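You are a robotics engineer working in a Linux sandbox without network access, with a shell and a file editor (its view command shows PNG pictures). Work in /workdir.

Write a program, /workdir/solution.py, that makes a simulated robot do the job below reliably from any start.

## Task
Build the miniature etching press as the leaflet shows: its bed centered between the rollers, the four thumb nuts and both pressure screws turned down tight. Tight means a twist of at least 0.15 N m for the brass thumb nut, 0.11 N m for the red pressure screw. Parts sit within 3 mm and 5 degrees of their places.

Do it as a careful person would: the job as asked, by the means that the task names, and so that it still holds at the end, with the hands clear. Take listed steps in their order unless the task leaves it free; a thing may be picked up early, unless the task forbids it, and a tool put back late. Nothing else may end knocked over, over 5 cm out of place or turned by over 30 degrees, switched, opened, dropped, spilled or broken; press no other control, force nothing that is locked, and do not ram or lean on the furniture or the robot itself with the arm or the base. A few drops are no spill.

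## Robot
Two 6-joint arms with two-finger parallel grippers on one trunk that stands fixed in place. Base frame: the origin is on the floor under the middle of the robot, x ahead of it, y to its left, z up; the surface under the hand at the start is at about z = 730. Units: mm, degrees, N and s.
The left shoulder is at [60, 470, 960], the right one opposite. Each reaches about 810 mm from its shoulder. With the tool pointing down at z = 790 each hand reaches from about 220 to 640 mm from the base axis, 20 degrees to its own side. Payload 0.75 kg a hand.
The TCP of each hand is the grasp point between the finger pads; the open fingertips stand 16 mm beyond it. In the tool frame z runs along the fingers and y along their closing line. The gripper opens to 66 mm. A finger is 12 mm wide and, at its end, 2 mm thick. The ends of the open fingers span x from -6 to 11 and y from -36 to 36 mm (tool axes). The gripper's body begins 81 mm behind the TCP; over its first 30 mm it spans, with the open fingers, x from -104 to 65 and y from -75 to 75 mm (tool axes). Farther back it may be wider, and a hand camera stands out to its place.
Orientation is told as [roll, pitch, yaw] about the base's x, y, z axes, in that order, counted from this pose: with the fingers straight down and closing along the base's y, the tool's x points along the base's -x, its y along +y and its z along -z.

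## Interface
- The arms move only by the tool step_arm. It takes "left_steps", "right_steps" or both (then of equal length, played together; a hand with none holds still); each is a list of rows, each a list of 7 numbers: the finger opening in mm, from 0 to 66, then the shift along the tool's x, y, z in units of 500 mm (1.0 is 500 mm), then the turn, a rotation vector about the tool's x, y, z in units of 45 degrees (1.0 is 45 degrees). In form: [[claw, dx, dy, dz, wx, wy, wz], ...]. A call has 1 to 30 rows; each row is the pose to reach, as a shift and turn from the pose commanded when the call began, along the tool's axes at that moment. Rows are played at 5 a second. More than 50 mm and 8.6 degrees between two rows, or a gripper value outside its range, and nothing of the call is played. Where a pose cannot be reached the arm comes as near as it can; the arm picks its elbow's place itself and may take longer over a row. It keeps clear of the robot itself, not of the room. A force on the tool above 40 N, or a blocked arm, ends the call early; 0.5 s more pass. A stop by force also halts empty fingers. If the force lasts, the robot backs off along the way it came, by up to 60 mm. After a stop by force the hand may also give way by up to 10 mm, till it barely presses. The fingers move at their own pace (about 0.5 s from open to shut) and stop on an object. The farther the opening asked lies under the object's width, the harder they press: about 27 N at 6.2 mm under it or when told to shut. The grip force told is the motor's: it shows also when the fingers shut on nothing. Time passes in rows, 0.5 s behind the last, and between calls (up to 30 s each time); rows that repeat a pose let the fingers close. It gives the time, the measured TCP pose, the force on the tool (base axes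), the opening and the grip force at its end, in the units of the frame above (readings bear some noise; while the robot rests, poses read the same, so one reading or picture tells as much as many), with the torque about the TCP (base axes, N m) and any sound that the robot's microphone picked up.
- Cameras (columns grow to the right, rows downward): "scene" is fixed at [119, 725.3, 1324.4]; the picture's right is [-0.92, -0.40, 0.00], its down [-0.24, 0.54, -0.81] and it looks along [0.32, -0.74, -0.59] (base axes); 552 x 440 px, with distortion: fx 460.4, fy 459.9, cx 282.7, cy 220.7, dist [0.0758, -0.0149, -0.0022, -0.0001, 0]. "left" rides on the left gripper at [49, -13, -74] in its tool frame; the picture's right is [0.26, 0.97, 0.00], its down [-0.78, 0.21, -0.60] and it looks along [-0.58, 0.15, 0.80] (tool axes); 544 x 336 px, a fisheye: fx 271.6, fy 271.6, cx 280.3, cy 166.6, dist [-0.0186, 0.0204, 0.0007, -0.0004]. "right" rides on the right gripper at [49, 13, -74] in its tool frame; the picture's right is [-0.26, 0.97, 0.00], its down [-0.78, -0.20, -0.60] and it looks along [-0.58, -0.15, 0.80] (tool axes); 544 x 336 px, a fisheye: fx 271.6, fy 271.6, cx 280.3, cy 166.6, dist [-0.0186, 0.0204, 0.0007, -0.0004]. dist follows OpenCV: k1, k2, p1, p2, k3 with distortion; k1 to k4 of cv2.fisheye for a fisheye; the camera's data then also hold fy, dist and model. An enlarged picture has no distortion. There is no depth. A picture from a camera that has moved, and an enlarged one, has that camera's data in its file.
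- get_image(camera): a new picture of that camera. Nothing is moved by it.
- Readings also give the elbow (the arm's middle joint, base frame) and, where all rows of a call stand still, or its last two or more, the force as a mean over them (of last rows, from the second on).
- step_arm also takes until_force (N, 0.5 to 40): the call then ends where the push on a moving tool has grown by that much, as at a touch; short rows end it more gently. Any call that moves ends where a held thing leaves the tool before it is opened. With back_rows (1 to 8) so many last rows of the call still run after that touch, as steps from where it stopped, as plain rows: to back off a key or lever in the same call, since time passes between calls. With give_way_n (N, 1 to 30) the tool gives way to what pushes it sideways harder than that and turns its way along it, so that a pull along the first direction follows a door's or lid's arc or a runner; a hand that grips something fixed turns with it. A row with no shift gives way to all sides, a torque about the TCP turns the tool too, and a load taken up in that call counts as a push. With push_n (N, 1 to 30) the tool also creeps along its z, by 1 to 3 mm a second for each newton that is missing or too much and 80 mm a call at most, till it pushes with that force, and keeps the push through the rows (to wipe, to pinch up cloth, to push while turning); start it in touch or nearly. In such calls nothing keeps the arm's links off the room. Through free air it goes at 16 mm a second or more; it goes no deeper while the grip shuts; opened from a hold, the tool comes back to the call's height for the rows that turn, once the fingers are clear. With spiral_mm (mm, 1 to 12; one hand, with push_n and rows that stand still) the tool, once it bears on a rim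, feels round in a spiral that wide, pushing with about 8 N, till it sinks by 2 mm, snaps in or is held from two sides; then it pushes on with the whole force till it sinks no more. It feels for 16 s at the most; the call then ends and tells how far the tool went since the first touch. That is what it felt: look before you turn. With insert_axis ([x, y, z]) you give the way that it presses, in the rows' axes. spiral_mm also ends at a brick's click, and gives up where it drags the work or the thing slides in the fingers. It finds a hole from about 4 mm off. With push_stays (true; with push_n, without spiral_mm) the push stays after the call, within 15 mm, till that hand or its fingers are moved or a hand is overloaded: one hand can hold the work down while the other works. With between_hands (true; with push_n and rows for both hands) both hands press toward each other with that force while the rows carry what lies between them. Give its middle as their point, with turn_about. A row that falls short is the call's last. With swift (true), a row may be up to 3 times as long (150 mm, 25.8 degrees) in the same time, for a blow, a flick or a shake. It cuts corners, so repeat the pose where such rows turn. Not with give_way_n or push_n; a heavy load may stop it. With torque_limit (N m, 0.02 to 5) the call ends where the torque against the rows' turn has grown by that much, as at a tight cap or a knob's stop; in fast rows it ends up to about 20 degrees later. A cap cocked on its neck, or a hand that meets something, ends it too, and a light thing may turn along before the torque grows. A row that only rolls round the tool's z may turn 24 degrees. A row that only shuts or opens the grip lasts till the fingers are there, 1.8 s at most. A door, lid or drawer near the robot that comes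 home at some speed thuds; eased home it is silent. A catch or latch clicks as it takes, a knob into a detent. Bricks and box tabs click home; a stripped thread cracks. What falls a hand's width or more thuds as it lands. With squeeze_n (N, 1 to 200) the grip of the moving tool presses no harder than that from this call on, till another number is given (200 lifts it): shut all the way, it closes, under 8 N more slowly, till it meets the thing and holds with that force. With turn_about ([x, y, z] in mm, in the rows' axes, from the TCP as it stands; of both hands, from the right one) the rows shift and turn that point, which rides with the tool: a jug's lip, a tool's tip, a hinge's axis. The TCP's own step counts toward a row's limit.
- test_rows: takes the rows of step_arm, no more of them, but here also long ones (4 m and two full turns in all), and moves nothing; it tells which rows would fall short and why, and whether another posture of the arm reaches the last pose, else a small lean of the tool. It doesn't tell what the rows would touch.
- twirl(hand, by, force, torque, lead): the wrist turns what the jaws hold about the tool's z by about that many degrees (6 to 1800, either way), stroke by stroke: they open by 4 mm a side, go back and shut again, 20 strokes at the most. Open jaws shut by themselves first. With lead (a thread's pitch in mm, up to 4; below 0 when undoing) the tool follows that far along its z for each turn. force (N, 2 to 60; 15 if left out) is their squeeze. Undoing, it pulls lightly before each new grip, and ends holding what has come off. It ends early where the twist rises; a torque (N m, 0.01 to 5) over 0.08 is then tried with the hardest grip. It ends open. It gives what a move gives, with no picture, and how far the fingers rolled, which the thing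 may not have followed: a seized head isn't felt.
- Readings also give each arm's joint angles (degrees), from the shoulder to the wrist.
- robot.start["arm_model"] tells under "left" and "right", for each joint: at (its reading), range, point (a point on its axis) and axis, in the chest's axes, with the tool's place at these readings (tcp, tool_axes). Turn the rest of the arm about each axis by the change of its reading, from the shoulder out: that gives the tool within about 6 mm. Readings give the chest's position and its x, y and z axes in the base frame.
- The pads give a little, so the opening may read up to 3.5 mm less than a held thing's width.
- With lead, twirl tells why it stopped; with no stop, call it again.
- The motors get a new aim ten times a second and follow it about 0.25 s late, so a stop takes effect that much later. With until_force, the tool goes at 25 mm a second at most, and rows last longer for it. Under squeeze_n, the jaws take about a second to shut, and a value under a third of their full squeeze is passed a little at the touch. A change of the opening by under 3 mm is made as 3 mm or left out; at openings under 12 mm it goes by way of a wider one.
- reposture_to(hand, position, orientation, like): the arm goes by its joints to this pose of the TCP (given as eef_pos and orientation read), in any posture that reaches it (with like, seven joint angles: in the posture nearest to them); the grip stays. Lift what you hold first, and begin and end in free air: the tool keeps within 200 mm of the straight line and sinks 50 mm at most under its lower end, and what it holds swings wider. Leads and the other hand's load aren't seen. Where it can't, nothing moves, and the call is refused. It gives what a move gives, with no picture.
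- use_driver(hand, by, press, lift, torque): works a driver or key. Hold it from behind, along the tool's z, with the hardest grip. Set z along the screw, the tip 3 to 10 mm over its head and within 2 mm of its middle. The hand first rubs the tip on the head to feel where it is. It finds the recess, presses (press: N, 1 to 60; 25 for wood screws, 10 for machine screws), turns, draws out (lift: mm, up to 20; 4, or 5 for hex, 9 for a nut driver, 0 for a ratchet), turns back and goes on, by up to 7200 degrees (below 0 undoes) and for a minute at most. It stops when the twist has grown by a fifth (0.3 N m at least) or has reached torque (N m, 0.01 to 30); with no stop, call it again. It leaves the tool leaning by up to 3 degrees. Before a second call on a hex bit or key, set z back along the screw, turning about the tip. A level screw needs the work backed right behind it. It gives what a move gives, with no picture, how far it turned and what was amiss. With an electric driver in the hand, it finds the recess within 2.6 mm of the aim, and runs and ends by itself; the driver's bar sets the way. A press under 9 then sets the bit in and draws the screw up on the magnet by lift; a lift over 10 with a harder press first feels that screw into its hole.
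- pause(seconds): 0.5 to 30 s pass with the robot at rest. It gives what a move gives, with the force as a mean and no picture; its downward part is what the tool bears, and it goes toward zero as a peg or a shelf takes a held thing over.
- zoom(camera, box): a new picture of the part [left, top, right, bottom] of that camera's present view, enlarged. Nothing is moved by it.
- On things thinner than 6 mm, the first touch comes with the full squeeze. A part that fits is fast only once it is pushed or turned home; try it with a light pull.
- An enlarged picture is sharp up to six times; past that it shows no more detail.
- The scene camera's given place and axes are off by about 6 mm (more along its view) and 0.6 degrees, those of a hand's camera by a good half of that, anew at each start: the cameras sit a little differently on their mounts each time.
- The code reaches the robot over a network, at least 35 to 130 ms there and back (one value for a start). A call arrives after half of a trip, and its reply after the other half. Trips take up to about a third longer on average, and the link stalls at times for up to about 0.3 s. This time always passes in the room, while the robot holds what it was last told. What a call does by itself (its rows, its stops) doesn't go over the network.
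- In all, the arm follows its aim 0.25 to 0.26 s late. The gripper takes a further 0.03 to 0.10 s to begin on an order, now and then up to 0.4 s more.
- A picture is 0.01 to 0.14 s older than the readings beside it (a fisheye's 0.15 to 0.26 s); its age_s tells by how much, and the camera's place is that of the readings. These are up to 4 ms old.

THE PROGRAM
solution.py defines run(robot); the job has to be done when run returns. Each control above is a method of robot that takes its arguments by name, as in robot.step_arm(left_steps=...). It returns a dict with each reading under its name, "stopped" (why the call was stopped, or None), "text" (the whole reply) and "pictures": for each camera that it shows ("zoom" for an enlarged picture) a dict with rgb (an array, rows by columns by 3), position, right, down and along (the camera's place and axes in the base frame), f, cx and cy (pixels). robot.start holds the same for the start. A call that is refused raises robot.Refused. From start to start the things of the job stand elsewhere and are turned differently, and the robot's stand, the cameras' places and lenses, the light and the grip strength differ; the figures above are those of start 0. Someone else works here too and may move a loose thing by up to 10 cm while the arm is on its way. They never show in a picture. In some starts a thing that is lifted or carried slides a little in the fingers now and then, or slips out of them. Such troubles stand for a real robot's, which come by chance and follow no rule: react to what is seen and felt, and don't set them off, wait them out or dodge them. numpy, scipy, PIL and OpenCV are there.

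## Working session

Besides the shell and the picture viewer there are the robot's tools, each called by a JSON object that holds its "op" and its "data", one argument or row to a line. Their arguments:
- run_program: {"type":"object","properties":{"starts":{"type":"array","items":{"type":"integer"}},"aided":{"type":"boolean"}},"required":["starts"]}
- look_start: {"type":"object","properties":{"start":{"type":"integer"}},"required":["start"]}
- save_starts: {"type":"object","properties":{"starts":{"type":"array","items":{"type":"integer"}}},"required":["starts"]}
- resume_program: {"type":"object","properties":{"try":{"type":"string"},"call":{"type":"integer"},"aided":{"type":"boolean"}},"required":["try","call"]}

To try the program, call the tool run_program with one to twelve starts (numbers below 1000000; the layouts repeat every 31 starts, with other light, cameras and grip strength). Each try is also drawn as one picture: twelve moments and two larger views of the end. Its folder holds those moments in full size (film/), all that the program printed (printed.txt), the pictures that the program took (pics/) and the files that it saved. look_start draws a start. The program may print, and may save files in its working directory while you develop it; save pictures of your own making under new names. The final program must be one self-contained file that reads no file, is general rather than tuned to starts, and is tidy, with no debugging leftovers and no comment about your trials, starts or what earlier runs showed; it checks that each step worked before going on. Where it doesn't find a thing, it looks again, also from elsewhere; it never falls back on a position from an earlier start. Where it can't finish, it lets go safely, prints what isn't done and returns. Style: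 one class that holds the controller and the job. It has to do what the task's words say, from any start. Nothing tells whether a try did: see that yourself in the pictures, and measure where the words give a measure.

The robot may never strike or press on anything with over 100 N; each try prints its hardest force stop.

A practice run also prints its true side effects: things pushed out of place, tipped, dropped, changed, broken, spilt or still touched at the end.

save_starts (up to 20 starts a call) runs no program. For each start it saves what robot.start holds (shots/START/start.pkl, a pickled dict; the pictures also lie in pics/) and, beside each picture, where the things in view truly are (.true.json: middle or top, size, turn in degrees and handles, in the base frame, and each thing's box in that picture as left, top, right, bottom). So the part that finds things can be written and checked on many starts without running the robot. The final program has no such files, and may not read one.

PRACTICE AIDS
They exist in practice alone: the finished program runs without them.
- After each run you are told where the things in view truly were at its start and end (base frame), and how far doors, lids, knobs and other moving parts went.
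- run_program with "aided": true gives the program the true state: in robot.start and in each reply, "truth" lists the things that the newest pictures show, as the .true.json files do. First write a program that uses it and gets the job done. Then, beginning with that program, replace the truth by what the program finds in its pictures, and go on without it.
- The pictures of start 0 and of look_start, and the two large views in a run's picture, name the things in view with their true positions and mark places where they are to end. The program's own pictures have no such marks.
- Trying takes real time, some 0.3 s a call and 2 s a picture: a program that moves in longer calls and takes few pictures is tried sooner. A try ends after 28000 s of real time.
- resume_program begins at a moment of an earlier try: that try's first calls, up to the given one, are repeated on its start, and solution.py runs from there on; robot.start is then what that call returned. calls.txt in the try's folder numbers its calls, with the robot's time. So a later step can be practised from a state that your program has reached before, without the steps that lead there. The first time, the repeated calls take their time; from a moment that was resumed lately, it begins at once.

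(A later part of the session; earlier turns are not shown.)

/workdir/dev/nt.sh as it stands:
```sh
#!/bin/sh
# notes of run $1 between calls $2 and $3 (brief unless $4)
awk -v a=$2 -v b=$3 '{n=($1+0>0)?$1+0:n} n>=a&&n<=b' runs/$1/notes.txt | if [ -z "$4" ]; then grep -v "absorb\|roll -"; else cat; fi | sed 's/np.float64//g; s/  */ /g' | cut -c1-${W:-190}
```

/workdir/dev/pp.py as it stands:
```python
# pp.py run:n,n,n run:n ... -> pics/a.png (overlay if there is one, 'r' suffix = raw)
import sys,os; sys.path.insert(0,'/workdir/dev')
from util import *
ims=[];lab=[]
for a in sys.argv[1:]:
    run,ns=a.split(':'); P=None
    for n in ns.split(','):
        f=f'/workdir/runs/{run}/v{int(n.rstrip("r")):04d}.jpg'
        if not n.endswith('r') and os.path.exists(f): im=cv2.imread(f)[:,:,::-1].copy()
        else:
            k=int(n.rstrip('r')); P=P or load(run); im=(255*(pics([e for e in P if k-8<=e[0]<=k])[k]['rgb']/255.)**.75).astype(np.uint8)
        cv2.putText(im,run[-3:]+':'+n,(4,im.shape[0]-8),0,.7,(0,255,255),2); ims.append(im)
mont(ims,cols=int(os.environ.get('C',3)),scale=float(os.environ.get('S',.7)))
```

{"op": "run_program", "data": {
  "starts": [0,1,4,9,3,17]
}}

```text
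start 0: the program ran to its end; ended at 1478 s after 1206 calls; force stops 0; side effects: none; picture: runs/039_start0/film.png
truly, at the start (base frame, mm): handwheel roller middle [567.0, -182.0, 755.0], turned -78.0 degrees; miniature press bed middle [525.0, 153.0, 734.0], turned -96.0 degrees; plain steel roller middle [631.0, -158.0, 755.0], turned -78.0 degrees; brass lower bearing middle [387.0, -50.0, 739.0], turned -52.0 degrees; black upper bearing middle [461.0, 235.0, 741.0], turned 49.0 degrees; press bridge middle [509.0, 373.0, 736.0], turned 41.0 degrees; brass lower bearing middle [623.0, 229.0, 739.0], turned 142.0 degrees; black upper bearing middle [547.0, 237.0, 741.0], turned -111.0 degrees; press bridge middle [367.0, 377.0, 736.0], turned -75.0 degrees; brass thumb nut middle [458.0, -87.0, 737.0], turned -87.0 degrees; brass thumb nut middle [347.0, -114.0, 737.0], turned -63.0 degrees; red pressure screw middle [482.0, -220.0, 758.0], turned -107.0 degrees; brass thumb nut middle [387.0, -219.0, 737.0], turned -67.0 degrees; brass thumb nut middle [333.0, -214.0, 737.0], turned -107.0 degrees; red pressure screw middle [467.0, -270.0, 758.0], turned -107.0 degrees; screw block middle [475.0, -245.0, 741.0], turned -107.0 degrees
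truly, at the end (base frame, mm): handwheel roller middle [322.0, -23.0, 759.0], turned -85.0 degrees; miniature press bed middle [322.0, -13.0, 776.0], turned 95.0 degrees; plain steel roller middle [321.0, -12.0, 793.0], turned -86.0 degrees; brass lower bearing middle [326.0, -55.0, 756.0], turned -85.0 degrees; black upper bearing middle [325.0, -55.0, 796.0], turned 94.0 degrees; press bridge middle [509.0, 373.0, 736.0], turned 41.0 degrees; brass lower bearing middle [319.0, 29.0, 756.0], turned 95.0 degrees; black upper bearing middle [483.0, 279.0, 741.0], turned -119.0 degrees; press bridge middle [367.0, 377.0, 736.0], turned -75.0 degrees; brass thumb nut middle [458.0, -87.0, 737.0], turned -87.0 degrees; brass thumb nut middle [347.0, -114.0, 737.0], turned -63.0 degrees; red pressure screw middle [482.0, -220.0, 758.0], turned -107.0 degrees; brass thumb nut middle [387.0, -219.0, 737.0], turned -67.0 degrees; brass thumb nut middle [333.0, -214.0, 737.0], turned -107.0 degrees; red pressure screw middle [467.0, -270.0, 758.0], turned -107.0 degrees; screw block middle [475.0, -245.0, 741.0], turned -107.0 degrees
457 once more: the upper bearing isn't down in its place
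475 once more: the grasp missed
499 STOP step_arm stopped in row 5 (right hand): the held thing left the tool; the commanded pose is now the measured one
499 once more: stopped in row 5 (right hand): the held thing left the tool; the commanded pose is now the measured one
825 once more: the upper bearing doesn't go in
1068 once more: the upper bearing doesn't go in
1190 once more: the upper bearing doesn't go in
Stopped: the upper bearing doesn't go in. Not done: put in a upper bearing; put in a upper bearing; put in a bridge; put in a bridge; turn down a thumb nut; turn down a thumb nut; turn down a thumb nut; turn down a thumb nut; turn down a pressure screw; turn down a pressure screw.

start 1: the program ran to its end; ended at 2184 s after 1405 calls; force stops 0; side effects: none; picture: runs/039_start1/film.png
truly, at the start (base frame, mm): handwheel roller middle [582.0, -178.0, 755.0], turned -82.0 degrees; miniature press bed middle [537.0, 205.0, 734.0], turned -84.0 degrees; plain steel roller middle [648.0, -158.0, 755.0], turned -82.0 degrees; brass lower bearing middle [529.0, 379.0, 739.0], turned -123.0 degrees; black upper bearing middle [406.0, 282.0, 741.0], turned -50.0 degrees; press bridge middle [560.0, 136.0, 736.0], turned -88.0 degrees; brass lower bearing middle [387.0, 208.0, 739.0], turned 127.0 degrees; black upper bearing middle [739.0, 252.0, 741.0], turned 33.0 degrees; press bridge middle [659.0, 422.0, 736.0], turned -19.0 degrees; brass thumb nut middle [429.0, -98.0, 737.0], turned -74.0 degrees; brass thumb nut middle [388.0, -21.0, 737.0], turned -91.0 degrees; red pressure screw middle [490.0, -243.0, 758.0], turned -95.0 degrees; brass thumb nut middle [371.0, -202.0, 737.0], turned -99.0 degrees; brass thumb nut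 middle [503.0, -137.0, 737.0], turned -103.0 degrees; red pressure screw middle [485.0, -294.0, 758.0], turned -95.0 degrees; miniature press frame middle [515.0, 30.0, 782.0], turned -90.0 degrees
truly, at the end (base frame, mm): handwheel roller middle [307.0, -32.0, 758.0], turned -86.0 degrees; miniature press bed middle [307.0, -23.0, 776.0], turned -86.0 degrees; plain steel roller middle [306.0, -22.0, 792.0], turned -86.0 degrees; brass lower bearing middle [304.0, 20.0, 756.0], turned -86.0 degrees; black upper bearing middle [309.0, -65.0, 796.0], turned 94.0 degrees; press bridge middle [308.0, -64.0, 817.0], turned -86.0 degrees; black upper bearing middle [303.0, 19.0, 796.0], turned -86.0 degrees; press bridge middle [304.0, 19.0, 817.0], turned -86.0 degrees; brass thumb nut middle [333.0, 22.0, 828.0], turned 94.0 degrees; brass thumb nut middle [339.0, -62.0, 828.0], turned -100.0 degrees; red pressure screw middle [303.0, 19.0, 830.0], turned 148.0 degrees; brass thumb nut middle [273.0, 17.0, 827.0], turned 159.0 degrees; red pressure screw middle [308.0, -64.0, 830.0], turned -32.0 degrees; screw block middle [489.0, -268.0, 741.0], turned -96.0 degrees
97 once more: the thumb nut is not where it was
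521 once more: the upper bearing is not where it was
542 once more: the upper bearing is not where it was
708 once more: the upper bearing doesn't go in
730 once more: the upper bearing is not where it was

start 4: the program ran to its end; ended at 1029 s after 766 calls; force stops 0; side effects: none; picture: runs/039_start4/film.png
truly, at the start (base frame, mm): handwheel roller middle [406.0, -129.0, 755.0], turned -123.0 degrees; miniature press bed middle [385.0, 214.0, 734.0], turned -59.0 degrees; plain steel roller middle [469.0, -157.0, 755.0], turned -123.0 degrees; brass lower bearing middle [368.0, 325.0, 739.0], turned -176.0 degrees; black upper bearing middle [525.0, 357.0, 741.0], turned 113.0 degrees; press bridge middle [229.0, 309.0, 736.0], turned 101.0 degrees; brass lower bearing middle [563.0, 248.0, 739.0], turned 159.0 degrees; black upper bearing middle [268.0, 374.0, 741.0], turned 120.0 degrees; press bridge middle [562.0, 87.0, 736.0], turned -3.0 degrees; brass thumb nut middle [227.0, -67.0, 737.0], turned -114.0 degrees; brass thumb nut middle [312.0, -106.0, 737.0], turned 97.0 degrees; red pressure screw middle [458.0, -303.0, 758.0], turned -118.0 degrees; brass thumb nut middle [258.0, -143.0, 737.0], turned -107.0 degrees; brass thumb nut middle [209.0, -239.0, 737.0], turned -91.0 degrees; red pressure screw middle [433.0, -349.0, 758.0], turned -118.0 degrees; roller rest middle [441.0, -137.0, 743.0], turned -123.0 degrees
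truly, at the end (base frame, mm): handwheel roller middle [308.0, -31.0, 760.0], turned -91.0 degrees; miniature press bed middle [308.0, -22.0, 777.0], turned 89.0 degrees; plain steel roller middle [308.0, -22.0, 794.0], turned -91.0 degrees; brass lower bearing middle [308.0, 20.0, 757.0], turned -91.0 degrees; black upper bearing middle [307.0, -64.0, 797.0], turned -91.0 degrees; press bridge middle [307.0, -63.0, 818.0], turned -91.0 degrees; brass lower bearing middle [307.0, -64.0, 757.0], turned -91.0 degrees; black upper bearing middle [309.0, 20.0, 797.0], turned 89.0 degrees; press bridge middle [308.0, 19.0, 818.0], turned -91.0 degrees; brass thumb nut middle [438.0, -438.0, 737.0], turned 69.0 degrees; brass thumb nut middle [339.0, 19.0, 829.0], turned -155.0 degrees; red pressure screw middle [458.0, -303.0, 758.0], turned -118.0 degrees; brass thumb nut middle [299.0, -218.0, 737.0], turned -106.0 degrees; brass thumb nut middle [209.0, -239.0, 737.0], turned -91.0 degrees; red pressure screw middle [433.0, -349.0, 758.0], turned -118.0 degrees; screw block middle [445.0, -326.0, 741.0], turned -118.0 degrees
167 once more: a pose was out of reach
712 once more: the frame can't be seen
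718 once more: the frame can't be seen
731 once more: the frame can't be seen
737 once more: the frame can't be seen
743 once more: the frame can't be seen
749 once more: the frame can't be seen
Stopped: the frame can't be seen. Not done: turn down a thumb nut; turn down a thumb nut; turn down a thumb nut; turn down a pressure screw; turn down a pressure screw.

start 9: the program ran to its end; ended at 829 s after 646 calls; force stops 0; side effects: none; picture: runs/039_start9/film.png
truly, at the start (base frame, mm): handwheel roller middle [575.0, -199.0, 755.0], turned -95.0 degrees; miniature press bed middle [503.0, 173.0, 734.0], turned -84.0 degrees; plain steel roller middle [644.0, -195.0, 755.0], turned -95.0 degrees; brass lower bearing middle [482.0, -65.0, 739.0], turned -39.0 degrees; black upper bearing middle [355.0, 284.0, 741.0], turned 112.0 degrees; press bridge middle [354.0, 102.0, 736.0], turned -171.0 degrees; brass lower bearing middle [510.0, 390.0, 739.0], turned -86.0 degrees; black upper bearing middle [675.0, 348.0, 741.0], turned 135.0 degrees; press bridge middle [564.0, 312.0, 736.0], turned -85.0 degrees; brass thumb nut middle [320.0, -57.0, 737.0], turned -110.0 degrees; brass thumb nut middle [444.0, -134.0, 737.0], turned -75.0 degrees; red pressure screw middle [508.0, -169.0, 739.0], turned 11.0 degrees; brass thumb nut middle [397.0, -149.0, 737.0], turned -108.0 degrees; brass thumb nut middle [386.0, -283.0, 737.0], turned -63.0 degrees; red pressure screw middle [497.0, -254.0, 758.0], turned -101.0 degrees; miniature press frame middle [515.0, 30.0, 782.0], turned -90.0 degrees
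truly, at the end (base frame, mm): handwheel roller middle [322.0, -23.0, 759.0], turned -86.0 degrees; miniature press bed middle [321.0, -13.0, 776.0], turned -86.0 degrees; press bridge middle [448.0, 288.0, 736.0], turned -121.0 degrees; brass lower bearing middle [319.0, 29.0, 756.0], turned -86.0 degrees; press bridge middle [323.0, -55.0, 817.0], turned -86.0 degrees; brass thumb nut middle [303.0, -123.0, 737.0], turned -111.0 degrees; brass thumb nut middle [444.0, -134.0, 737.0], turned -75.0 degrees; red pressure screw middle [508.0, -169.0, 739.0], turned 11.0 degrees; brass thumb nut middle [397.0, -149.0, 737.0], turned -108.0 degrees; brass thumb nut middle [386.0, -283.0, 737.0], turned -63.0 degrees; red pressure screw middle [497.0, -254.0, 758.0], turned -101.0 degrees; screw block middle [502.0, -229.0, 741.0], turned -101.0 degrees; roller rest middle [608.0, -191.0, 743.0], turned -95.0 degrees
93 once more: the thumb nut is not where it was
578 once more: the frame can't be seen
587 once more: the frame can't be seen
603 once more: the frame can't be seen
612 once more: the frame can't be seen
621 once more: the frame can't be seen
630 once more: the frame can't be seen
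Stopped: the frame can't be seen. Not done: put in a bridge; turn down a thumb nut; turn down a thumb nut; turn down a thumb nut; turn down a thumb nut; turn down a pressure screw; turn down a pressure screw.

start 3: the program ran to its end; ended at 898 s after 717 calls; force stops 0; side effects: none; picture: runs/039_start3/film.png
truly, at the start (base frame, mm): handwheel roller middle [587.0, -328.0, 755.0], turned -85.0 degrees; miniature press bed middle [570.0, 10.0, 734.0], turned -83.0 degrees; plain steel roller middle [654.0, -312.0, 755.0], turned -85.0 degrees; brass lower bearing middle [425.0, 84.0, 739.0], turned 142.0 degrees; black upper bearing middle [363.0, 18.0, 741.0], turned -45.0 degrees; press bridge middle [406.0, 170.0, 736.0], turned 113.0 degrees; brass lower bearing middle [339.0, 243.0, 739.0], turned 71.0 degrees; black upper bearing middle [486.0, 189.0, 741.0], turned -148.0 degrees; press bridge middle [627.0, 130.0, 736.0], turned 7.0 degrees; brass thumb nut middle [492.0, -292.0, 737.0], turned -121.0 degrees; brass thumb nut middle [518.0, -334.0, 737.0], turned -106.0 degrees; red pressure screw middle [492.0, -431.0, 758.0], turned -99.0 degrees; brass thumb nut middle [368.0, -335.0, 737.0], turned -69.0 degrees; brass thumb nut middle [378.0, -430.0, 737.0], turned -61.0 degrees; red pressure screw middle [483.0, -482.0, 758.0], turned -99.0 degrees; screw block middle [488.0, -456.0, 741.0], turned -99.0 degrees
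truly, at the end (base frame, mm): handwheel roller middle [331.0, -19.0, 759.0], turned -94.0 degrees; miniature press bed middle [331.0, -9.0, 776.0], turned -94.0 degrees; plain steel roller middle [328.0, -9.0, 793.0], turned -94.0 degrees; brass lower bearing middle [329.0, -51.0, 756.0], turned -94.0 degrees; black upper bearing middle [475.0, 213.0, 740.0], turned -137.0 degrees; press bridge middle [406.0, 170.0, 736.0], turned 113.0 degrees; brass lower bearing middle [334.0, 32.0, 756.0], turned 86.0 degrees; black upper bearing middle [328.0, -52.0, 802.0], turned -94.0 degrees; press bridge middle [627.0, 130.0, 736.0], turned 7.0 degrees; brass thumb nut middle [492.0, -292.0, 737.0], turned -121.0 degrees; red pressure screw middle [492.0, -431.0, 758.0], turned -99.0 degrees; brass thumb nut middle [368.0, -335.0, 737.0], turned -69.0 degrees; brass thumb nut middle [378.0, -430.0, 737.0], turned -61.0 degrees; red pressure screw middle [483.0, -482.0, 758.0], turned -99.0 degrees; screw block middle [488.0, -456.0, 741.0], turned -99.0 degrees; roller rest middle [616.0, -313.0, 743.0], turned -85.0 degrees
451 STOP step_arm stopped in row 4 (left hand): the held thing left the tool; the commanded pose is now the measured one
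451 once more: stopped in row 4 (left hand): the held thing left the tool; the commanded pose is now the measured one
468 STOP step_arm stopped in row 8 (left hand): the held thing left the tool; the commanded pose is now the measured one
468 once more: stopped in row 8 (left hand): the held thing left the tool; the commanded pose is now the measured one
618 once more: the upper bearing isn't down in its place
707 once more: the upper bearing is out of reach
709 once more: the upper bearing is out of reach
711 once more: the upper bearing is out of reach
Stopped: the upper bearing is out of reach. Not done: put in a upper bearing; put in a upper bearing; put in a bridge; put in a bridge; turn down a thumb nut; turn down a thumb nut; turn down a thumb nut; turn down a thumb nut; turn down a pressure screw; turn down a pressure screw.

start 17: the program ran to its end; ended at 1742 s after 1111 calls; force stops 0; side effects: none; picture: runs/039_start17/film.png
truly, at the start (base frame, mm): handwheel roller middle [513.0, -171.0, 755.0], turned -90.0 degrees; miniature press bed middle [535.0, 159.0, 734.0], turned -91.0 degrees; plain steel roller middle [581.0, -161.0, 755.0], turned -90.0 degrees; brass lower bearing middle [658.0, 261.0, 739.0], turned 102.0 degrees; black upper bearing middle [594.0, 2.0, 741.0], turned 168.0 degrees; press bridge middle [528.0, 291.0, 736.0], turned 85.0 degrees; brass lower bearing middle [391.0, 267.0, 739.0], turned 175.0 degrees; black upper bearing middle [332.0, 78.0, 741.0], turned 12.0 degrees; press bridge middle [346.0, 354.0, 736.0], turned -85.0 degrees; brass thumb nut middle [289.0, -74.0, 737.0], turned -62.0 degrees; brass thumb nut middle [361.0, -157.0, 737.0], turned -106.0 degrees; red pressure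 screw middle [451.0, -321.0, 758.0], turned -103.0 degrees; brass thumb nut middle [270.0, -185.0, 737.0], turned 24.0 degrees; brass thumb nut middle [365.0, -249.0, 737.0], turned -122.0 degrees; red pressure screw middle [440.0, -372.0, 758.0], turned -103.0 degrees; miniature press frame middle [465.0, 30.0, 782.0], turned -90.0 degrees
truly, at the end (base frame, mm): handwheel roller middle [306.0, -27.0, 760.0], turned -82.0 degrees; miniature press bed middle [305.0, -16.0, 777.0], turned -82.0 degrees; plain steel roller middle [304.0, -17.0, 794.0], turned -83.0 degrees; brass lower bearing middle [299.0, 25.0, 757.0], turned -83.0 degrees; black upper bearing middle [299.0, 25.0, 797.0], turned -83.0 degrees; press bridge middle [311.0, -58.0, 818.0], turned 97.0 degrees; brass lower bearing middle [310.0, -58.0, 757.0], turned -82.0 degrees; black upper bearing middle [310.0, -58.0, 797.0], turned -83.0 degrees; press bridge middle [299.0, 25.0, 818.0], turned -82.0 degrees; brass thumb nut middle [340.0, -54.0, 829.0], turned 2.0 degrees; brass thumb nut middle [329.0, 29.0, 829.0], turned 119.0 degrees; red pressure screw middle [299.0, 25.0, 831.0], turned 160.0 degrees; brass thumb nut middle [270.0, 21.0, 829.0], turned -87.0 degrees; red pressure screw middle [311.0, -58.0, 831.0], turned -19.0 degrees; screw block middle [446.0, -347.0, 741.0], turned -102.0 degrees; roller rest middle [545.0, -160.0, 743.0], turned -90.0 degrees
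```

```bash
cd /workdir; W=150 dev/nt.sh 039_start0 408 476 | grep -v "see frame\|see roller" | tail -62; echo; W=150 dev/nt.sh 039_start3 420 470 | grep -v "see frame\|see roller" | tail -36
```

```text
408 rise 40 [ 0.21 0.48 40.57]
410 NOT SEEN plain roller s0.47 n160 t0.57 b0.08 [-0.94 0.08 -0.5 -0.01 -0. 0.11]
410 see plain roller s0.88 n156 t0.49 b0.00 [ 3.04 0.83 -0.42 -0.31 0. 0.15]
410 see_seated True plain roller [-3.04 -0.83 63.78] tilt 0.3
410 seated True plain roller [-3.04 -0.83 -0.42] 0.3
410 ==== MARK lay plain roller t 517.2
410 -- take left upper bearing [468.38 237.83 741. ] cost 1.3 tilt 10 t 517.2
416 see upper bearing s0.87 n447 t0.86 b0.00 [ 1.84 3.35 2.41 -0.24 0.77 -0.26]
418 hop err [-0.56 1.45 -1.21] [ 0.06 -0.12 -0.26] droop [-0.17 0.46 0.73 0.22 0.11 -0.1 ]
419 see upper bearing s0.85 n683 t0.91 b0.04 [-0.77 -1.63 0.69 0.21 1. 0.33]
420 hop err [-0.31 1.19 -0.3 ] [-0.14 0.15 -0.01] droop [-0.2 0.44 0.8 0.06 0.14 0.01]
421 see upper bearing s0.83 n687 t0.88 b0.04 [ 0.41 -0.07 0.1 0.47 0.67 -0.29]
423 sink 8.9 short -0.3 moved [ 0.34 -0.16 -9.24] F [-4.1, 3.2, 3.1]
425 rise 40 [-0.38 -0.28 39.54]
426 held upper bea s0.81 n547 change [-0.08 -0.11 0.39 -0.56 -0.87 -0.18] pos [ 3.83 -0.11 19.84] w 18.4
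426 -- insert left upper bearing [ 0. -42. 67.6] t 537.1
430 held upper bea s0.82 n537 change [ 0. -0.08 -0.02 0.02 0. -0.43] pos [ 3.83 -0.19 19.86] w 18.4
432 hop err [ 2.98 -0.19 -1.03] [ 0.52 -0.08 -0.19] droop [-0.29 0.41 0.68 0.09 -0.25 -0.07]
433 held upper bea s0.82 n537 change [ 0.05 -0.02 -0.12 -0.08 0.1 -0.09] pos [ 3.81 -0.21 19.99] w 18.4
435 hop err [ 0.44 -0.93 1.28] [ 0.08 0.32 -0.06] droop [-0.35 0.59 0.2 0.27 0.05 -0.17]
436 sink 8.3 short 0.1 moved [-0.14 0.56 -8.23] F [2.1, -2.3, 3.2]
439 sink 9.0 short 0.7 moved [ 0.28 -0.37 -8.29] F [0.7, 2.5, 3.2]
439 inserted [ 0.63 -0.72 7.66 0.47 0.39 0.18]
441 rise 40 [-0.98 -0.03 40.1 ]
443 see upper bearing s0.68 n489 t0.93 b0.00 [-0.41 -0.38 1.95 0.49 -0.28 -0.03]
443 see upper bearing s0.83 n524 t0.94 b0.00 [ 0.41 -0.54 4.53 0.17 1.54 0.67]
443 see_seated True upper bearing [ 0.41 -42.54 72.13] tilt 1.6
448 NOT SEEN upper bearing s0.52 n315 t0.67 b0.00 [-0.21 -0.16 0.03 -1.21 0.37 0.39]
448 see upper bearing s0.84 n394 t0.79 b0.00 [ 0.39 -0.65 6.35 -0.68 1.77 -0.05]
448 see_seated True upper bearing [ 0.39 -42.65 73.95] tilt 1.9
452 see upper bearing s0.58 n351 t0.86 b0.00 [-0.61 0.05 0.81 -0.43 -0.35 0.13]
452 see upper bearing s0.80 n360 t0.92 b0.00 [ 0.52 -0.32 5.25 0.26 1.49 -0.29]
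452 see_seated True upper bearing [ 0.52 -42.32 72.85] tilt 1.5
456 NOT SEEN upper bearing s0.39 n364 t0.70 b0.00 [-0.31 -0.19 -0.15 -0.5 0.22 -0.33]
456 see upper bearing s0.80 n416 t0.82 b0.00 [ 0.94 -0.7 3.76 1.58 2.24 0.23]
456 see_seated True upper bearing [ 0.94 -42.7 71.36] tilt 2.7
457 see upper bearing s0.81 n294 t0.83 b0.00 [ 0.03 0. -0.17 0.05 0.14 0.03]
457 see upper bearing s0.81 n294 t0.83 b0.00 [ 0.07 -0.02 -0.3 0.12 0.21 0. ]
457 see_seated True upper bearing [ 1. -42.71 71.05] tilt 3.0
457 seated False upper bearing [ 1. -0.71 3.45] 3.0
457 !!!! FAILED RuntimeError("the upper bearing isn't down in its place") t 566.4 ['lay']
459 -- take right upper bearing [332.95 -51.53 801.05] cost 8.7 tilt 23 t 569.1
465 see upper bearing s0.66 n379 t0.89 b0.00 [ 0.12 0.48 0.78 1.25 0.11 -0.24]
465 see upper bearing s0.75 n369 t0.91 b0.00 [-1.42 0.68 0.41 2.26 -1.36 -0.19]
465 see_seated True upper bearing [ -0.41 -42.04 71.54] tilt 4.1
467 hop err [1.23 2.19 0.41] [-0.43 -0.67 0.03] droop [ 0.2 0.42 0.21 -0.3 -0.04 0.37]
469 see upper bearing s0.79 n392 t0.77 b0.00 [ 0.27 0.2 1.12 0.36 0.52 -0.03]
469 see upper bearing s0.82 n409 t0.82 b0.00 [ 0.71 0.25 1.66 0.33 0.25 -0.22]
469 see_seated True upper bearing [ 0.33 -41.91 73.2 ] tilt 4.5
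470 hop err [ 0.66 0.34 -0.01] [ 0.04 0.04 -0. ] droop [ 0.18 0.52 0.02 -0.31 0.08 0.38]
472 see upper bearing s0.78 n355 t0.94 b0.00 [-0.15 -0.33 -0.75 -1.1 0.13 0.15]
472 see upper bearing s0.81 n389 t0.89 b0.00 [-0.35 -0.37 -1.03 -1.16 1.11 0.17]
472 see_seated True upper bearing [ -0.04 -42.19 72.16] tilt 4.0
474 sink 13.3 short -0.9 moved [ -0.16 -0.21 -14.22] F [0.4, 0.7, 2.6]
475 !!!! FAILED RuntimeError('the grasp missed') t 588.6 ['lay', 'fetch', 'relay', 'take', 'take']

421 hop err [ 0.55 0.83 -0.34] [-0.04 -0.23 -0.25] droop [-0.23 0.35 0.73 -0.08 0.2 -0.03]
422 see upper bearing s0.79 n685 t0.85 b0.02 [-0.09 0.2 0.03 -0.76 0.5 0.03]
424 sink 8.9 short -1.5 moved [ 0.03 0.25 -10.41] F [-6.0, 4.0, 3.3]
426 rise 40 [-0.31 -0.3 39.51]
427 held upper bea s0.77 n525 change [ 0.09 0.01 0.72 0.28 0.94 -0.85] pos [ 3.94 -0.01 18.78] w 18.3
427 -- aside upper bearing
431 held upper bea s0.77 n525 change [-0.01 -0.03 0.02 0.04 -0.05 -0. ] pos [ 3.93 0.01 18.76] w 18.3
432 hop err [ 0.3 2.19 -0.04] [-0.09 -0.18 0.02] droop [-0.27 0.38 0.59 -0.02 0.25 -0.27]
434 sink 10.0 short 3.3 moved [ 1.69 -0.36 -6.64] F [-9.5, 3.5, 12.5]
436 rise 40 [-0.42 -0.98 39.24]
437 see upper bearing s0.78 n477 t0.79 b0.06 [ 0.89 0.79 0.23 0.33 0.18 -0.82]
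437 put at [480. 320. 741.]
437 -- take left upper bearing [480.88 321.83 741. ] cost 0.9 tilt 10 t 562.3
441 see upper bearing s0.82 n481 t0.80 b0.05 [ 0.4 1.23 -0.26 0.08 0.36 -1.18]
443 hop err [ 0.17 2.44 -0.38] [-0.49 -0.15 -0.28] droop [-0.12 0.37 0.69 -0.71 0.06 0.74]
444 see upper bearing s0.75 n682 t0.89 b0.03 [-1.52 -1.94 0.4 -1.27 0.38 0.72]
445 hop err [-0.09 0.41 0.61] [0.18 0.05 0.13] droop [-0.19 0.33 0.68 -0.52 0.18 0.44]
446 see upper bearing s0.75 n686 t0.89 b0.03 [ 0.26 -0.07 -0.11 -1.13 0.11 -0.16]
447 sink 10.0 short 0.2 moved [ 0.1 -0.45 -9.82] F [-4.2, 1.6, 2.9]
449 rise 40 [-0.12 -0.58 38.77]
450 held upper bea s0.76 n528 change [ 0.36 -0.07 0.71 -0.72 -1.04 -0.68] pos [ 4.62 -0.07 20.14] w 18.3
450 -- insert left upper bearing [ 0. -42. 67.6] t 579.0
451 STOP stopped in row 4 (left hand): the held thing left the tool; the commanded pose is now the measured one
451 SOUND heard: thud
451 !!!! FAILED RuntimeError('stopped in row 4 (left hand): the held thing left the tool; the commanded pose is now the measured one') t 581.7 ['lay',
457 id upper bea s0.74 n385 b0.17 i1.00 t0.76 w1.00 [465.62 204.27 739.5 ]
457 -- take left upper bearing [521.81 442.12 741. ] cost 0.9 tilt 10 t 586.4
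460 see upper bearing s0.79 n493 t0.78 b0.09 [ 5.3 1.71 -1.2 -0.36 0.09 0.44]
462 hop err [-0.73 1.55 -0.98] [-0.23 -0.18 0.07] droop [-0.09 0.46 0.68 -0.41 0.1 0.19]
463 see upper bearing s0.77 n682 t0.84 b0.06 [-3.05 -1.4 -2.21 -0.81 0.55 0.49]
464 hop err [0.81 0.33 0.71] [ 0.16 -0.1 -0.03] droop [-0.16 0.44 0.61 -0.23 0.12 -0.02]
465 see upper bearing s0.75 n679 t0.85 b0.05 [-0.22 -0.12 -0.05 -0.8 0.37 0.09]
466 sink 10.1 short 0.3 moved [-0.15 0.06 -9.74] F [-3.6, 1.4, 2.1]
468 STOP stopped in row 8 (left hand): the held thing left the tool; the commanded pose is now the measured one
468 !!!! FAILED RuntimeError('stopped in row 8 (left hand): the held thing left the tool; the commanded pose is now the measured one') t 603.8 ['lay',
470 rise 95 [-0.52 -0.76 98.88]
```

```bash
cd /workdir; cat dev/calls.py; python3 dev/calls.py 039_start3 446 452 left; python3 dev/calls.py 039_start3 466 471 left;  W=150 dev/nt.sh 039_start3 470 720 | grep "^[0-9]* --\|FAILED\|SOUND\| id \|seated [TF]\|put at\|MARK" | head -50
```

```text
import sys; sys.path.insert(0,'/workdir/dev')
from util import *
np.set_printoptions(precision=2,suppress=True,linewidth=200)
L=load(sys.argv[1]); a,b=int(sys.argv[2]),int(sys.argv[3]); hand=sys.argv[4] if len(sys.argv)>4 else None
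for n,name,kw,d,c in L:
    if a<=n<=b and name not in('zoom','get_image','start'):
        h=hand or kw.get('hand') or ('left' if 'left_steps' in kw else 'right')
        k={x:(np.array(y[-1]) *[1,500,500,500,45,45,45],len(y)) if 'steps' in x else y for x,y in kw.items() if x not in('hand','like')}
        txt=[l for l in d['text'].split('\n') if not l.startswith(('left_','right_','t:','chest'))]
        print(n,name,h,k,'\n    ',d['t'],d[h+'_eef_pos'],d[h+'_orientation'],'F',d[h+'_ft_force'],'M',d[h+'_moment'],'w',d[h+'_gripper_width'],d[h+'_gripper_force'],'q',d[h+'_joint angles'],' '.join(txt)[:600])
447 step_arm left {'left_steps': (array([33.  ,  2.08, -0.27,  9.76,  0.  ,  0.  ,  0.  ]), 4)} 
     575.9 [486.9, 323.7, 761.0] [1.5, -10.9, -32.2] F [-4.2, 1.6, 2.9] M [0.06, 0.1, -0.08] w 33.3 0.3 q [18.4, 32.8, 0.0, 105.1, 2.0, 31.2, -15.3] left joints allow a turn about the tool's z of: [160.0, -190.0]
448 step_arm left {'left_steps': (array([0., 0., 0., 0., 0., 0., 0.]), 1)} 
     576.9 [486.9, 322.8, 760.8] [1.2, -10.9, -32.0] F [-7.9, 3.2, 4.4] M [0.12, -0.08, 0.02] w 18.3 33.4 q [18.4, 32.9, 0.0, 105.0, 2.6, 31.3, -15.7] left joints allow a turn about the tool's z of: [160.0, -190.0]
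449 step_arm left {'left_steps': (array([  0.  , -15.21,   4.34, -50.83,  -0.47,  -1.36,  -0.44]), 8)} 
     579.0 [487.0, 322.8, 799.5] [1.2, -10.8, -32.1] F [-0.7, 0.3, -4.8] M [-0.06, -0.09, -0.07] w 18.3 32.6 q [18.4, 27.8, 0.0, 104.5, 2.3, 37.0, -15.3] left joints allow a turn about the tool's z of: [160.0, -190.0]
451 step_arm left {'left_steps': (array([  0.  , -16.53,   2.89, -95.84,   0.  ,   1.33,  -0.32]), 4)} 
     581.7 [484.5, 325.5, 897.9] [1.4, -9.6, -31.5] F [1.6, -1.0, 0.2] M [0.02, 0.09, 0.03] w 0.0 24.8 q [18.4, 17.4, 0.0, 99.0, 1.0, 53.9, -13.5] left joints allow a turn about the tool's z of: [160.0, -190.0] heard: thud stopped in row 4 (left hand): the held thing left the tool; the commanded pose is now the measured one
452 step_arm left {'left_steps': (array([8., 0., 0., 0., 0., 0., 0.]), 1)} 
     583.0 [484.2, 325.5, 897.9] [1.4, -9.5, -31.5] F [0.7, 0.2, 0.5] M [-0.04, 0.07, 0.05] w 8.1 0.1 q [18.4, 17.4, 0.0, 99.0, 1.0, 54.0, -13.5] left joints allow a turn about the tool's z of: [160.0, -190.0]
466 step_arm left {'left_steps': (array([33.  ,  2.18, -0.17,  9.81,  0.  ,  0.  ,  0.  ]), 4)} 
     600.1 [526.9, 445.4, 761.8] [1.2, -11.4, -0.3] F [-3.6, 1.4, 2.1] M [0.01, 0.07, -0.08] w 33.0 0.0 q [3.8, 34.7, 0.0, 101.2, -3.5, 32.9, 6.4] left joints allow a turn about the tool's z of: [180.0, -170.0]
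467 step_arm left {'left_steps': (array([0., 0., 0., 0., 0., 0., 0.]), 1)} 
     601.1 [526.7, 445.0, 761.6] [1.1, -11.3, -0.1] F [-8.1, -0.4, 4.0] M [0.04, -0.09, 0.03] w 18.3 33.1 q [3.8, 34.7, 0.0, 101.2, -3.3, 33.0, 6.4] left joints allow a turn about the tool's z of: [180.0, -170.0]
468 step_arm left {'left_steps': (array([  0.  , -16.31,   2.72, -51.3 ,  -0.12,  -1.45,  -0.25]), 8)} 
     603.8 [526.5, 445.5, 801.4] [1.3, -11.4, -0.2] F [2.1, 0.3, 0.2] M [-0.02, 0.06, -0.01] w 0.0 25.9 q [3.9, 29.5, 0.0, 100.9, -3.2, 38.3, 6.1] left joints allow a turn about the tool's z of: [180.0, -170.0] stopped in row 8 (left hand): the held thing left the tool; the commanded pose is now the measured one
469 step_arm left {'left_steps': (array([8., 0., 0., 0., 0., 0., 0.]), 1)} 
     604.8 [526.3, 445.3, 801.4] [1.2, -11.4, -0.3] F [-2.5, 1.3, 0.9] M [-0.02, -0.06, -0.02] w 8.1 0.1 q [3.9, 29.5, 0.0, 100.9, -3.1, 38.4, 5.9] left joints allow a turn about the tool's z of: [180.0, -170.0]
470 step_arm left {'left_steps': (array([   8.  ,  -25.57,    3.49, -107.05,   -0.25,   -1.29,   -0.4 ]), 14)} 
     608.2 [526.0, 446.1, 900.8] [1.5, -11.1, 0.1] F [-0.2, -0.4, -5.2] M [0.05, -0.07, 0.06] w 8.1 0.2 q [3.9, 19.5, 0.0, 95.3, -2.7, 54.2, 5.4] left joints allow a turn about the tool's z of: [180.0, -170.0]
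471 step_arm left {'right_steps': (array([50.3,  0. ,  0. ,  0. ,  0. ,  0. ,  0. ]), 1)} 
     609.0 [525.9, 446.1, 900.8] [1.5, -11.1, 0.1] F [-1.6, -1.3, -3.9] M [0.04, -0.05, 0.08] w 8.1 0.2 q [3.9, 19.5, 0.0, 95.3, -2.7, 54.2, 5.4] right joints allow a turn about the tool's z of: [170.0, -170.0]
478 id upper bea s0.82 n422 b0.05 i0.98 t0.95 w1.00 [509.51 441.22 741. ]
478 -- take left upper bearing [507.92 440.83 741. ] cost 0.8 tilt 10 t 615.7
490 -- aside upper bearing
500 put at [460. 320. 741.]
500 -- take left upper bearing [461.65 320.33 741. ] cost 0.8 tilt 10 t 647.3
513 -- aside upper bearing
523 put at [460. 300. 741.]
523 -- take left upper bearing [460.91 301.74 741. ] cost 0.8 tilt 10 t 678.8
538 -- aside upper bearing
548 put at [460. 300. 741.]
548 -- take left upper bearing [461.9 301.74 741. ] cost 0.8 tilt 10 t 713.5
563 -- aside upper bearing
573 put at [460. 300. 741.]
573 -- take left upper bearing [461.87 302.22 741. ] cost 0.8 tilt 10 t 748.2
586 -- insert left upper bearing [ 0. -42. 67.6] t 764.7
604 see_seated True upper bearing [ 0.3 -42.66 72.48] tilt 1.6
609 see_seated True upper bearing [ 0.14 -42.51 73.84] tilt 1.8
613 see_seated True upper bearing [ 0.94 -41.92 71.28] tilt 1.5
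617 see_seated True upper bearing [ 2.62 -43.38 67.5 ] tilt 1.0
618 see_seated True upper bearing [ 2.94 -43.56 67.36] tilt 1.7
618 seated False upper bearing [ 2.94 -1.56 -0.24] 1.8
618 !!!! FAILED RuntimeError("the upper bearing isn't down in its place") t 797.4 ['lay']
624 id bridge s0.69 n121 b0.00 i1.00 t0.87 w0.49 [374.29 163.69 735. ]
628 id bridge s0.84 n319 b0.00 i1.00 t0.89 w1.00 [616.57 131.23 735. ]
629 id upper bea s0.09 n56 b0.84 i0.00 t0.00 w0.98 [ 297.53 -241.13 741. ]
630 id bridge s0.71 n259 b0.15 i0.94 t0.85 w1.00 [373.77 159.71 738. ]
631 id bridge s0.64 n261 b0.12 i0.91 t0.87 w1.00 [420.74 179.86 738. ]
632 id upper bea s0.74 n437 b0.00 i1.00 t0.77 w1.00 [470.36 216.53 739.5 ]
639 id bridge s0.39 n185 b0.25 i0.87 t0.69 w0.99 [419.7 176.89 735. ]
645 id bridge s0.87 n17 b0.00 i0.99 t1.00 w0.12 [381.02 166.17 735. ]
646 id thumb nut s0.85 n81 b0.00 i0.96 t1.00 w0.73 [ 374.53 -428.23 737. ]
647 id thumb nut s0.86 n152 b0.00 i0.97 t1.00 w0.99 [ 487.39 -290.53 737. ]
648 id thumb nut s0.84 n159 b0.00 i0.97 t1.00 w0.99 [ 513.81 -331.72 737. ]
649 id thumb nut s0.90 n76 b0.00 i0.96 t1.00 w0.50 [ 362.92 -333.24 737. ]
653 id roller re s0.71 n378 b0.11 i1.00 t0.88 w0.61 [ 612.5 -319.93 730. ]
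654 id screw blo s0.79 n188 b0.00 i1.00 t0.85 w0.99 [ 477.47 -450.21 730. ]
656 id pressure s0.75 n218 b0.00 i0.99 t1.00 w0.84 [ 478.34 -480.34 758. ]
657 id pressure s0.78 n218 b0.00 i0.99 t0.99 w0.85 [ 486.37 -429.16 758. ]
658 id thumb nut s0.85 n138 b0.00 i0.98 t1.00 w0.99 [ 363.28 -333.8 737. ]
662 id roller re s0.75 n303 b0.00 i1.00 t1.00 w0.61 [ 591.15 -312.93 730. ]
666 id roller re s0.66 n665 b0.03 i1.00 t0.94 w1.00 [ 609.47 -312.87 730. ]
672 id bridge s0.37 n97 b0.20 i0.75 t0.71 w0.99 [428.29 181.95 735. ]
676 id bridge s0.71 n229 b0.10 i0.90 t0.90 w1.00 [376.7 157. 738. ]
677 id bridge s0.68 n232 b0.14 i0.89 t0.85 w1.00 [422.29 177.17 738. ]
681 id bridge s0.30 n179 b0.27 i0.76 t0.61 w0.96 [423.59 167.9 735. ]
707 id bridge s0.86 n339 b0.00 i0.99 t0.87 w0.99 [395.99 169.69 735. ]
707 !!!! FAILED RuntimeError('the upper bearing is out of reach') t 879.4 ['lay', 'fetch', 'relay']
709 !!!! FAILED RuntimeError('the upper bearing is out of reach') t 884.7 ['lay', 'fetch', 'relay']
711 !!!! FAILED RuntimeError('the upper bearing is out of reach') t 888.9 ['lay', 'fetch', 'relay']
714 ==== MARK withdraw t 894.9
```

```bash
cd /workdir; W=150 dev/nt.sh 039_start4 700 733 | grep "frame\|held\|--" | head -20; W=150 dev/nt.sh 039_start9 570 604 | grep "frame\|held\|--" | head;  C=3 S=0.8 python3 dev/pp.py 039_start4:712,712r,731 039_start9:578,578r,603 && echo done
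```

```text
707 held thumb nut s0.75 n352 change [ 1.18 0.01 -0.18 0.01 0.27 -0. ] pos [-0.39 0.01 14.76] w 18.8
707 -- insert right thumb nut [-30. 42. 99.1] t 961.8
711 held thumb nut s0.72 n351 change [-0.08 -0.02 0.04 -0.01 0.69 -0. ] pos [-0.31 -0.01 14.72] w 18.8
712 NOT SEEN frame s0.47 n297 t0.78 b0.05 [-4.86 -8.06 -2.73 -0.63 0.49 -5.12]
712 !!!! FAILED RuntimeError("the frame can't be seen") t 966.7 ['screw_on', 'insert', 'insert']
714 -- insert right thumb nut [-30. 42. 99.1] t 970.6
717 held thumb nut s0.72 n351 change [-0.03 0. 0.03 -0.02 0.1 0. ] pos [-0.28 -0.01 14.69] w 18.8
718 NOT SEEN frame s0.46 n315 t0.76 b0.07 [-4.53 -7.29 0.18 0.83 -0.12 -4.94]
718 !!!! FAILED RuntimeError("the frame can't be seen") t 972.4 ['screw_on', 'insert', 'insert']
725 see frame s0.70 n307 t0.75 b0.00 [-0.41 8.16 -1.82 0.27 0.1 8.11]
725 -- insert right thumb nut [-30. 42. 99.1] t 982.0
730 held thumb nut s0.73 n351 change [ 0.14 0. -0.02 0.04 -0.11 -0. ] pos [-0.42 -0. 14.71] w 18.8
731 NOT SEEN frame s0.41 n304 t0.62 b0.10 [ -5.54 -12.41 6.72 -1.02 1.28 -5. ]
731 !!!! FAILED RuntimeError("the frame can't be seen") t 988.9 ['screw_on', 'insert', 'insert']
733 -- insert right thumb nut [-30. 42. 99.1] t 993.0
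570 held bridge s0.86 n270 change [-1.77 -0.13 -1.03 -1.79 -1.18 0.36] pos [ 2.61 0.13 14.35] w 15.2
570 -- insert left bridge [ 0. 42. 87.2] t 745.4
574 held bridge s0.81 n265 change [-0.02 0.23 0.17 1.97 -0.05 -0.03] pos [ 2.59 -0.1 14.18] w 15.2
575 see frame s0.80 n45 t0.76 b0.00 [-2.65 -0.7 -3.71 -0.37 0.58 -0.81]
577 held bridge s0.82 n268 change [-0.01 -0.05 -0.03 0.27 0.1 -0.04] pos [ 2.58 -0.06 14.21] w 15.2
578 see frame s0.80 n30 t0.67 b0.00 [ 0.82 -0.62 -0.1 -0.33 -0.23 -0.25]
578 !!!! FAILED RuntimeError("the frame can't be seen") t 753.4 ['lay', 'insert', 'insert']
580 -- insert left bridge [ 0. 42. 87.2] t 756.7
583 held bridge s0.84 n268 change [-0.01 -0.03 -0.13 -0.03 0.17 -0.07] pos [ 2.58 -0.03 14.35] w 15.2
584 see frame s0.84 n55 t0.76 b0.00 [ 0.06 0.03 -0.72 0.35 0.09 0.16]
done
```

View /workdir/pics/a.png

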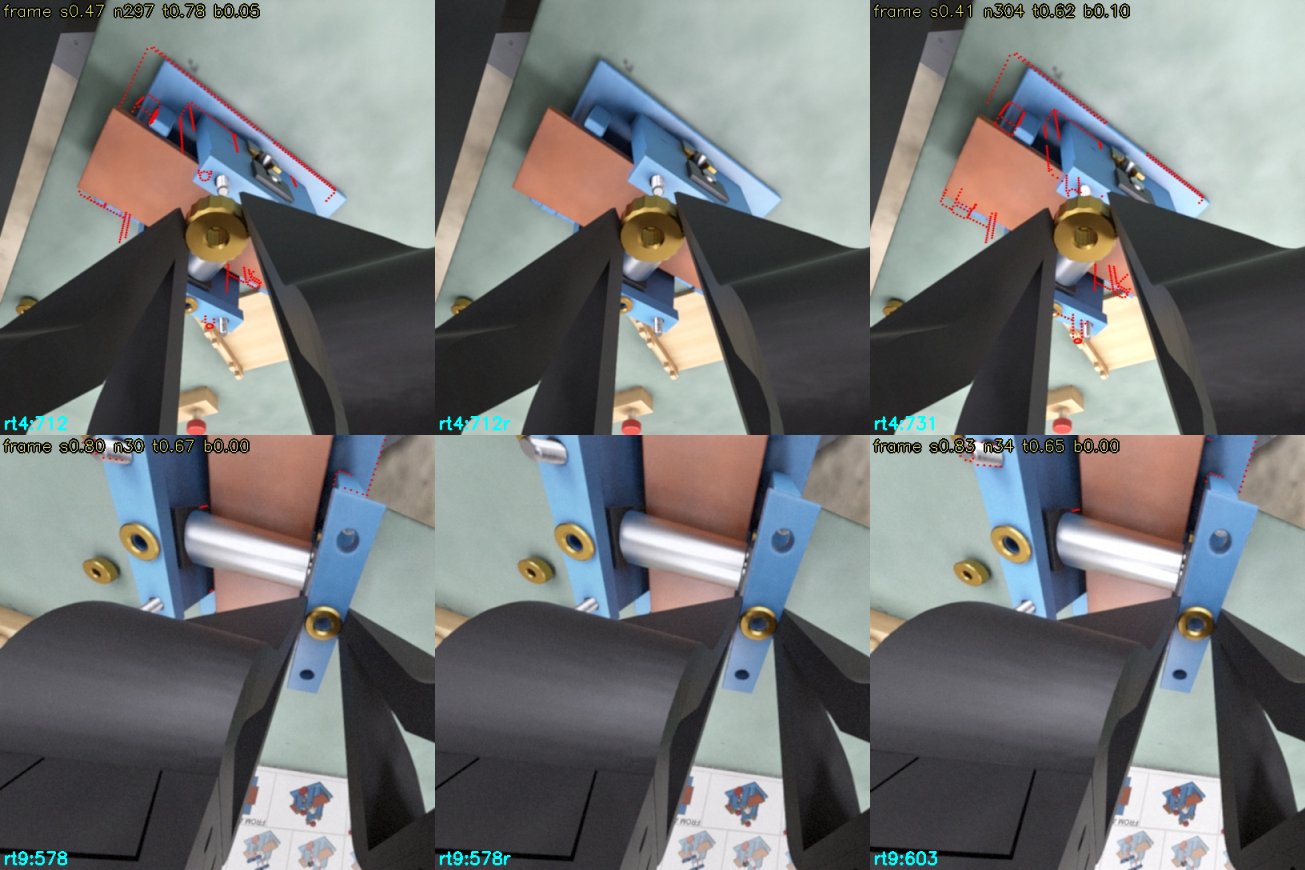

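```bash
cd /workdir; W=210 dev/nt.sh 039_start4 600 732 all | grep "absorb\|--\|tighten\|MARK\|seated [TF]\|NOT SEEN frame" | sed 's/score //' | cut -c1-200 | tail -48
```

```text
602 see_seated True thumb nut [ 30.43 41.71 104.09] tilt 0.7
605 see_seated True thumb nut [ 29.88 41.56 103.64] tilt 0.5
612 absorb left frame 0.81 chi 0.3 inn [-0.76 0.05 -1.22 0.01 0.22 0.15] [ 0.42 -0.19 -0.07 -0.32 -0.17 -2.29] [298.63 -13.94 5.63]
613 see_seated True thumb nut [ 30.12 42.54 106.04] tilt 0.3
616 absorb left frame 0.84 chi 0.4 inn [ 0.27 -0.63 0.79 -0.1 -0.13 -0.03] [ 0.39 -0.13 -0.03 -0.29 -0.15 -2.31] [298.62 -13.98 5.63]
617 see_seated True thumb nut [ 30.17 42.34 104.65] tilt 0.5
619 absorb left frame 0.77 chi 1.9 inn [-0.65 0.43 0.17 0.05 0.37 0.04] [ 0.42 -0.15 -0.04 -0.38 -0.22 -2.32] [298.6 -13.89 5.48]
620 see_seated True thumb nut [ 30.27 42.38 104.61] tilt 0.7
624 see_seated True thumb nut [ 30.1 42.29 104.17] tilt 0.4
627 see_seated True thumb nut [ 29.72 42.15 103.81] tilt 0.5
630 see_seated True thumb nut [ 30.28 41.34 102.87] tilt 0.5
633 see_seated True thumb nut [ 29.97 41.86 102.45] tilt 0.7
636 see_seated True thumb nut [ 29.8 42.25 101.45] tilt 0.5
641 absorb left frame 0.83 chi 0.1 inn [ 0.02 -0.01 -0.93 -0.06 -0.02 0.13] [ 0.42 -0.13 -0.25 -0.39 0.01 -2.44] [298.56 -13.84 5.51]
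642 see_seated True thumb nut [ 30.16 42.66 102.46] tilt 0.3
645 absorb left frame 0.80 chi 0.7 inn [ 0.07 0.16 -0.14 0.23 -0.18 -0.05] [ 0.35 -0.18 -0.14 -0.26 -0.11 -2.51] [298.57 -13.9 5.54]
646 see_seated True thumb nut [ 30.53 42.4 102.27] tilt 0.2
648 absorb left frame 0.81 chi 0.9 inn [ 0.06 -0.11 0.04 0.12 -0.09 -0.06] [ 0.32 -0.21 -0.05 -0.21 -0.18 -2.5 ] [298.58 -14.21 5.57]
649 see_seated True thumb nut [ 30.47 42.49 101.59] tilt 0.5
654 see_seated True thumb nut [ 30.25 42.6 101.63] tilt 0.2
657 see_seated False thumb nut [ 30.25 42.6 101.63] tilt 0.2
661 absorb left frame 0.69 chi 133.5 inn [ 6.72 -8.95 1.56 -0.3 0.03 -5.93] [ 0.77 -1.74 3.17 0.22 -0.76 3.33] [299.42 -14.97 4.07]
662 see_seated True thumb nut [30.31 41.84 99.97] tilt 1.6
665 absorb left frame 0.84 chi 30.5 inn [-2.72 -1.28 -0.97 0.81 0.8 0.69] [ 0.58 -2.16 3.88 -0.03 -1.52 2.39] [300.62 -16.48 2.92]
666 see_seated True thumb nut [30.86 41.54 99.3 ] tilt 1.3
668 absorb left frame 0.85 chi 6.6 inn [-0.69 0.81 -0.53 0.55 0.33 0.05] [ 0.58 -2.28 4.05 -0.05 -1.81 2.29] [300.88 -16.78 2.63]
669 see_seated True thumb nut [30.57 41.94 99.36] tilt 0.9
674 see_seated True thumb nut [ 30.52 42.05 100.09] tilt 0.5
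683 tighten True thumb nut 0 idle [0.19 0.1 0.14] [-0.01 0.08 0.26 0.19 0.16]
685 absorb left frame 0.86 chi 0.2 inn [ 0.88 0.43 -0.19 0.1 -0.07 0.2 ] [ 0.62 -2.3 4.07 0.03 -1.83 2.12] [300.89 -16.81 2.69]
686 see_seated True thumb nut [30.04 41.41 99.61] tilt 0.7
686 seated True thumb nut [ 0.04 -0.59 0.51] 0.7
686 ==== MARK screw_on thumb nut t 927.3
686 -- take right thumb nut [ 260.9 -146.89 737. ] cost 0.0 tilt 0 t 927.3
691 absorb right thumb nut 0.83 chi 0.1 inn [ 0.44 0.74 0.2 0.47 -0.24 0.09] [ 1.8 0.74 -0.46 -4.61 -0.21 4.07] 
694 absorb right thumb nut 0.70 chi 0.1 inn [-0.31 -0.31 0.06 -0.12 0.43 -0.05] [ 1.8 0.77 -0.49 -4.66 -0.26 4.06] 
696 absorb right thumb nut 0.72 chi 0.1 inn [-0.07 -0.04 -0.14 -0.11 0.29 0.14] [ 1.8 0.74 -0.47 -4.69 -0.3 4.07] 
698 absorb right thumb nut 0.73 chi 0.1 inn [-0.27 -0.27 0.21 -0.16 0.31 1.29] [ 1.8 0.76 -0.5 -4.71 -0.34 4.06] 
700 absorb right thumb nut 0.74 chi 0.1 inn [-0.17 -0.19 0.08 -0.18 0.3 -0.54] [ 1.8 0.77 -0.52 -4.74 -0.37 4.06] 
702 absorb right thumb nut 0.72 chi 0.2 inn [-0.1 -0.11 -0.24 -0.14 0.33 -0.44] [ 1.8 0.76 -0.52 -4.76 -0.39 4.06] 
707 -- insert right thumb nut [-30. 42. 99.1] t 961.8
712 NOT SEEN frame s0.47 n297 t0.78 b0.05 [-4.86 -8.06 -2.73 -0.63 0.49 -5.12]
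714 -- insert right thumb nut [-30. 42. 99.1] t 970.6
718 NOT SEEN frame s0.46 n315 t0.76 b0.07 [-4.53 -7.29 0.18 0.83 -0.12 -4.94]
725 absorb left frame 0.70 chi 0.5 inn [-0.05 2.28 -1.82 0.28 0.09 0.15] [ 0.67 -2.38 3.91 0.05 -1.88 2.02] [301.42 -10.9 2.66]
725 -- insert right thumb nut [-30. 42. 99.1] t 982.0
731 NOT SEEN frame s0.41 n304 t0.62 b0.10 [ -5.54 -12.41 6.72 -1.02 1.28 -5. ]
```

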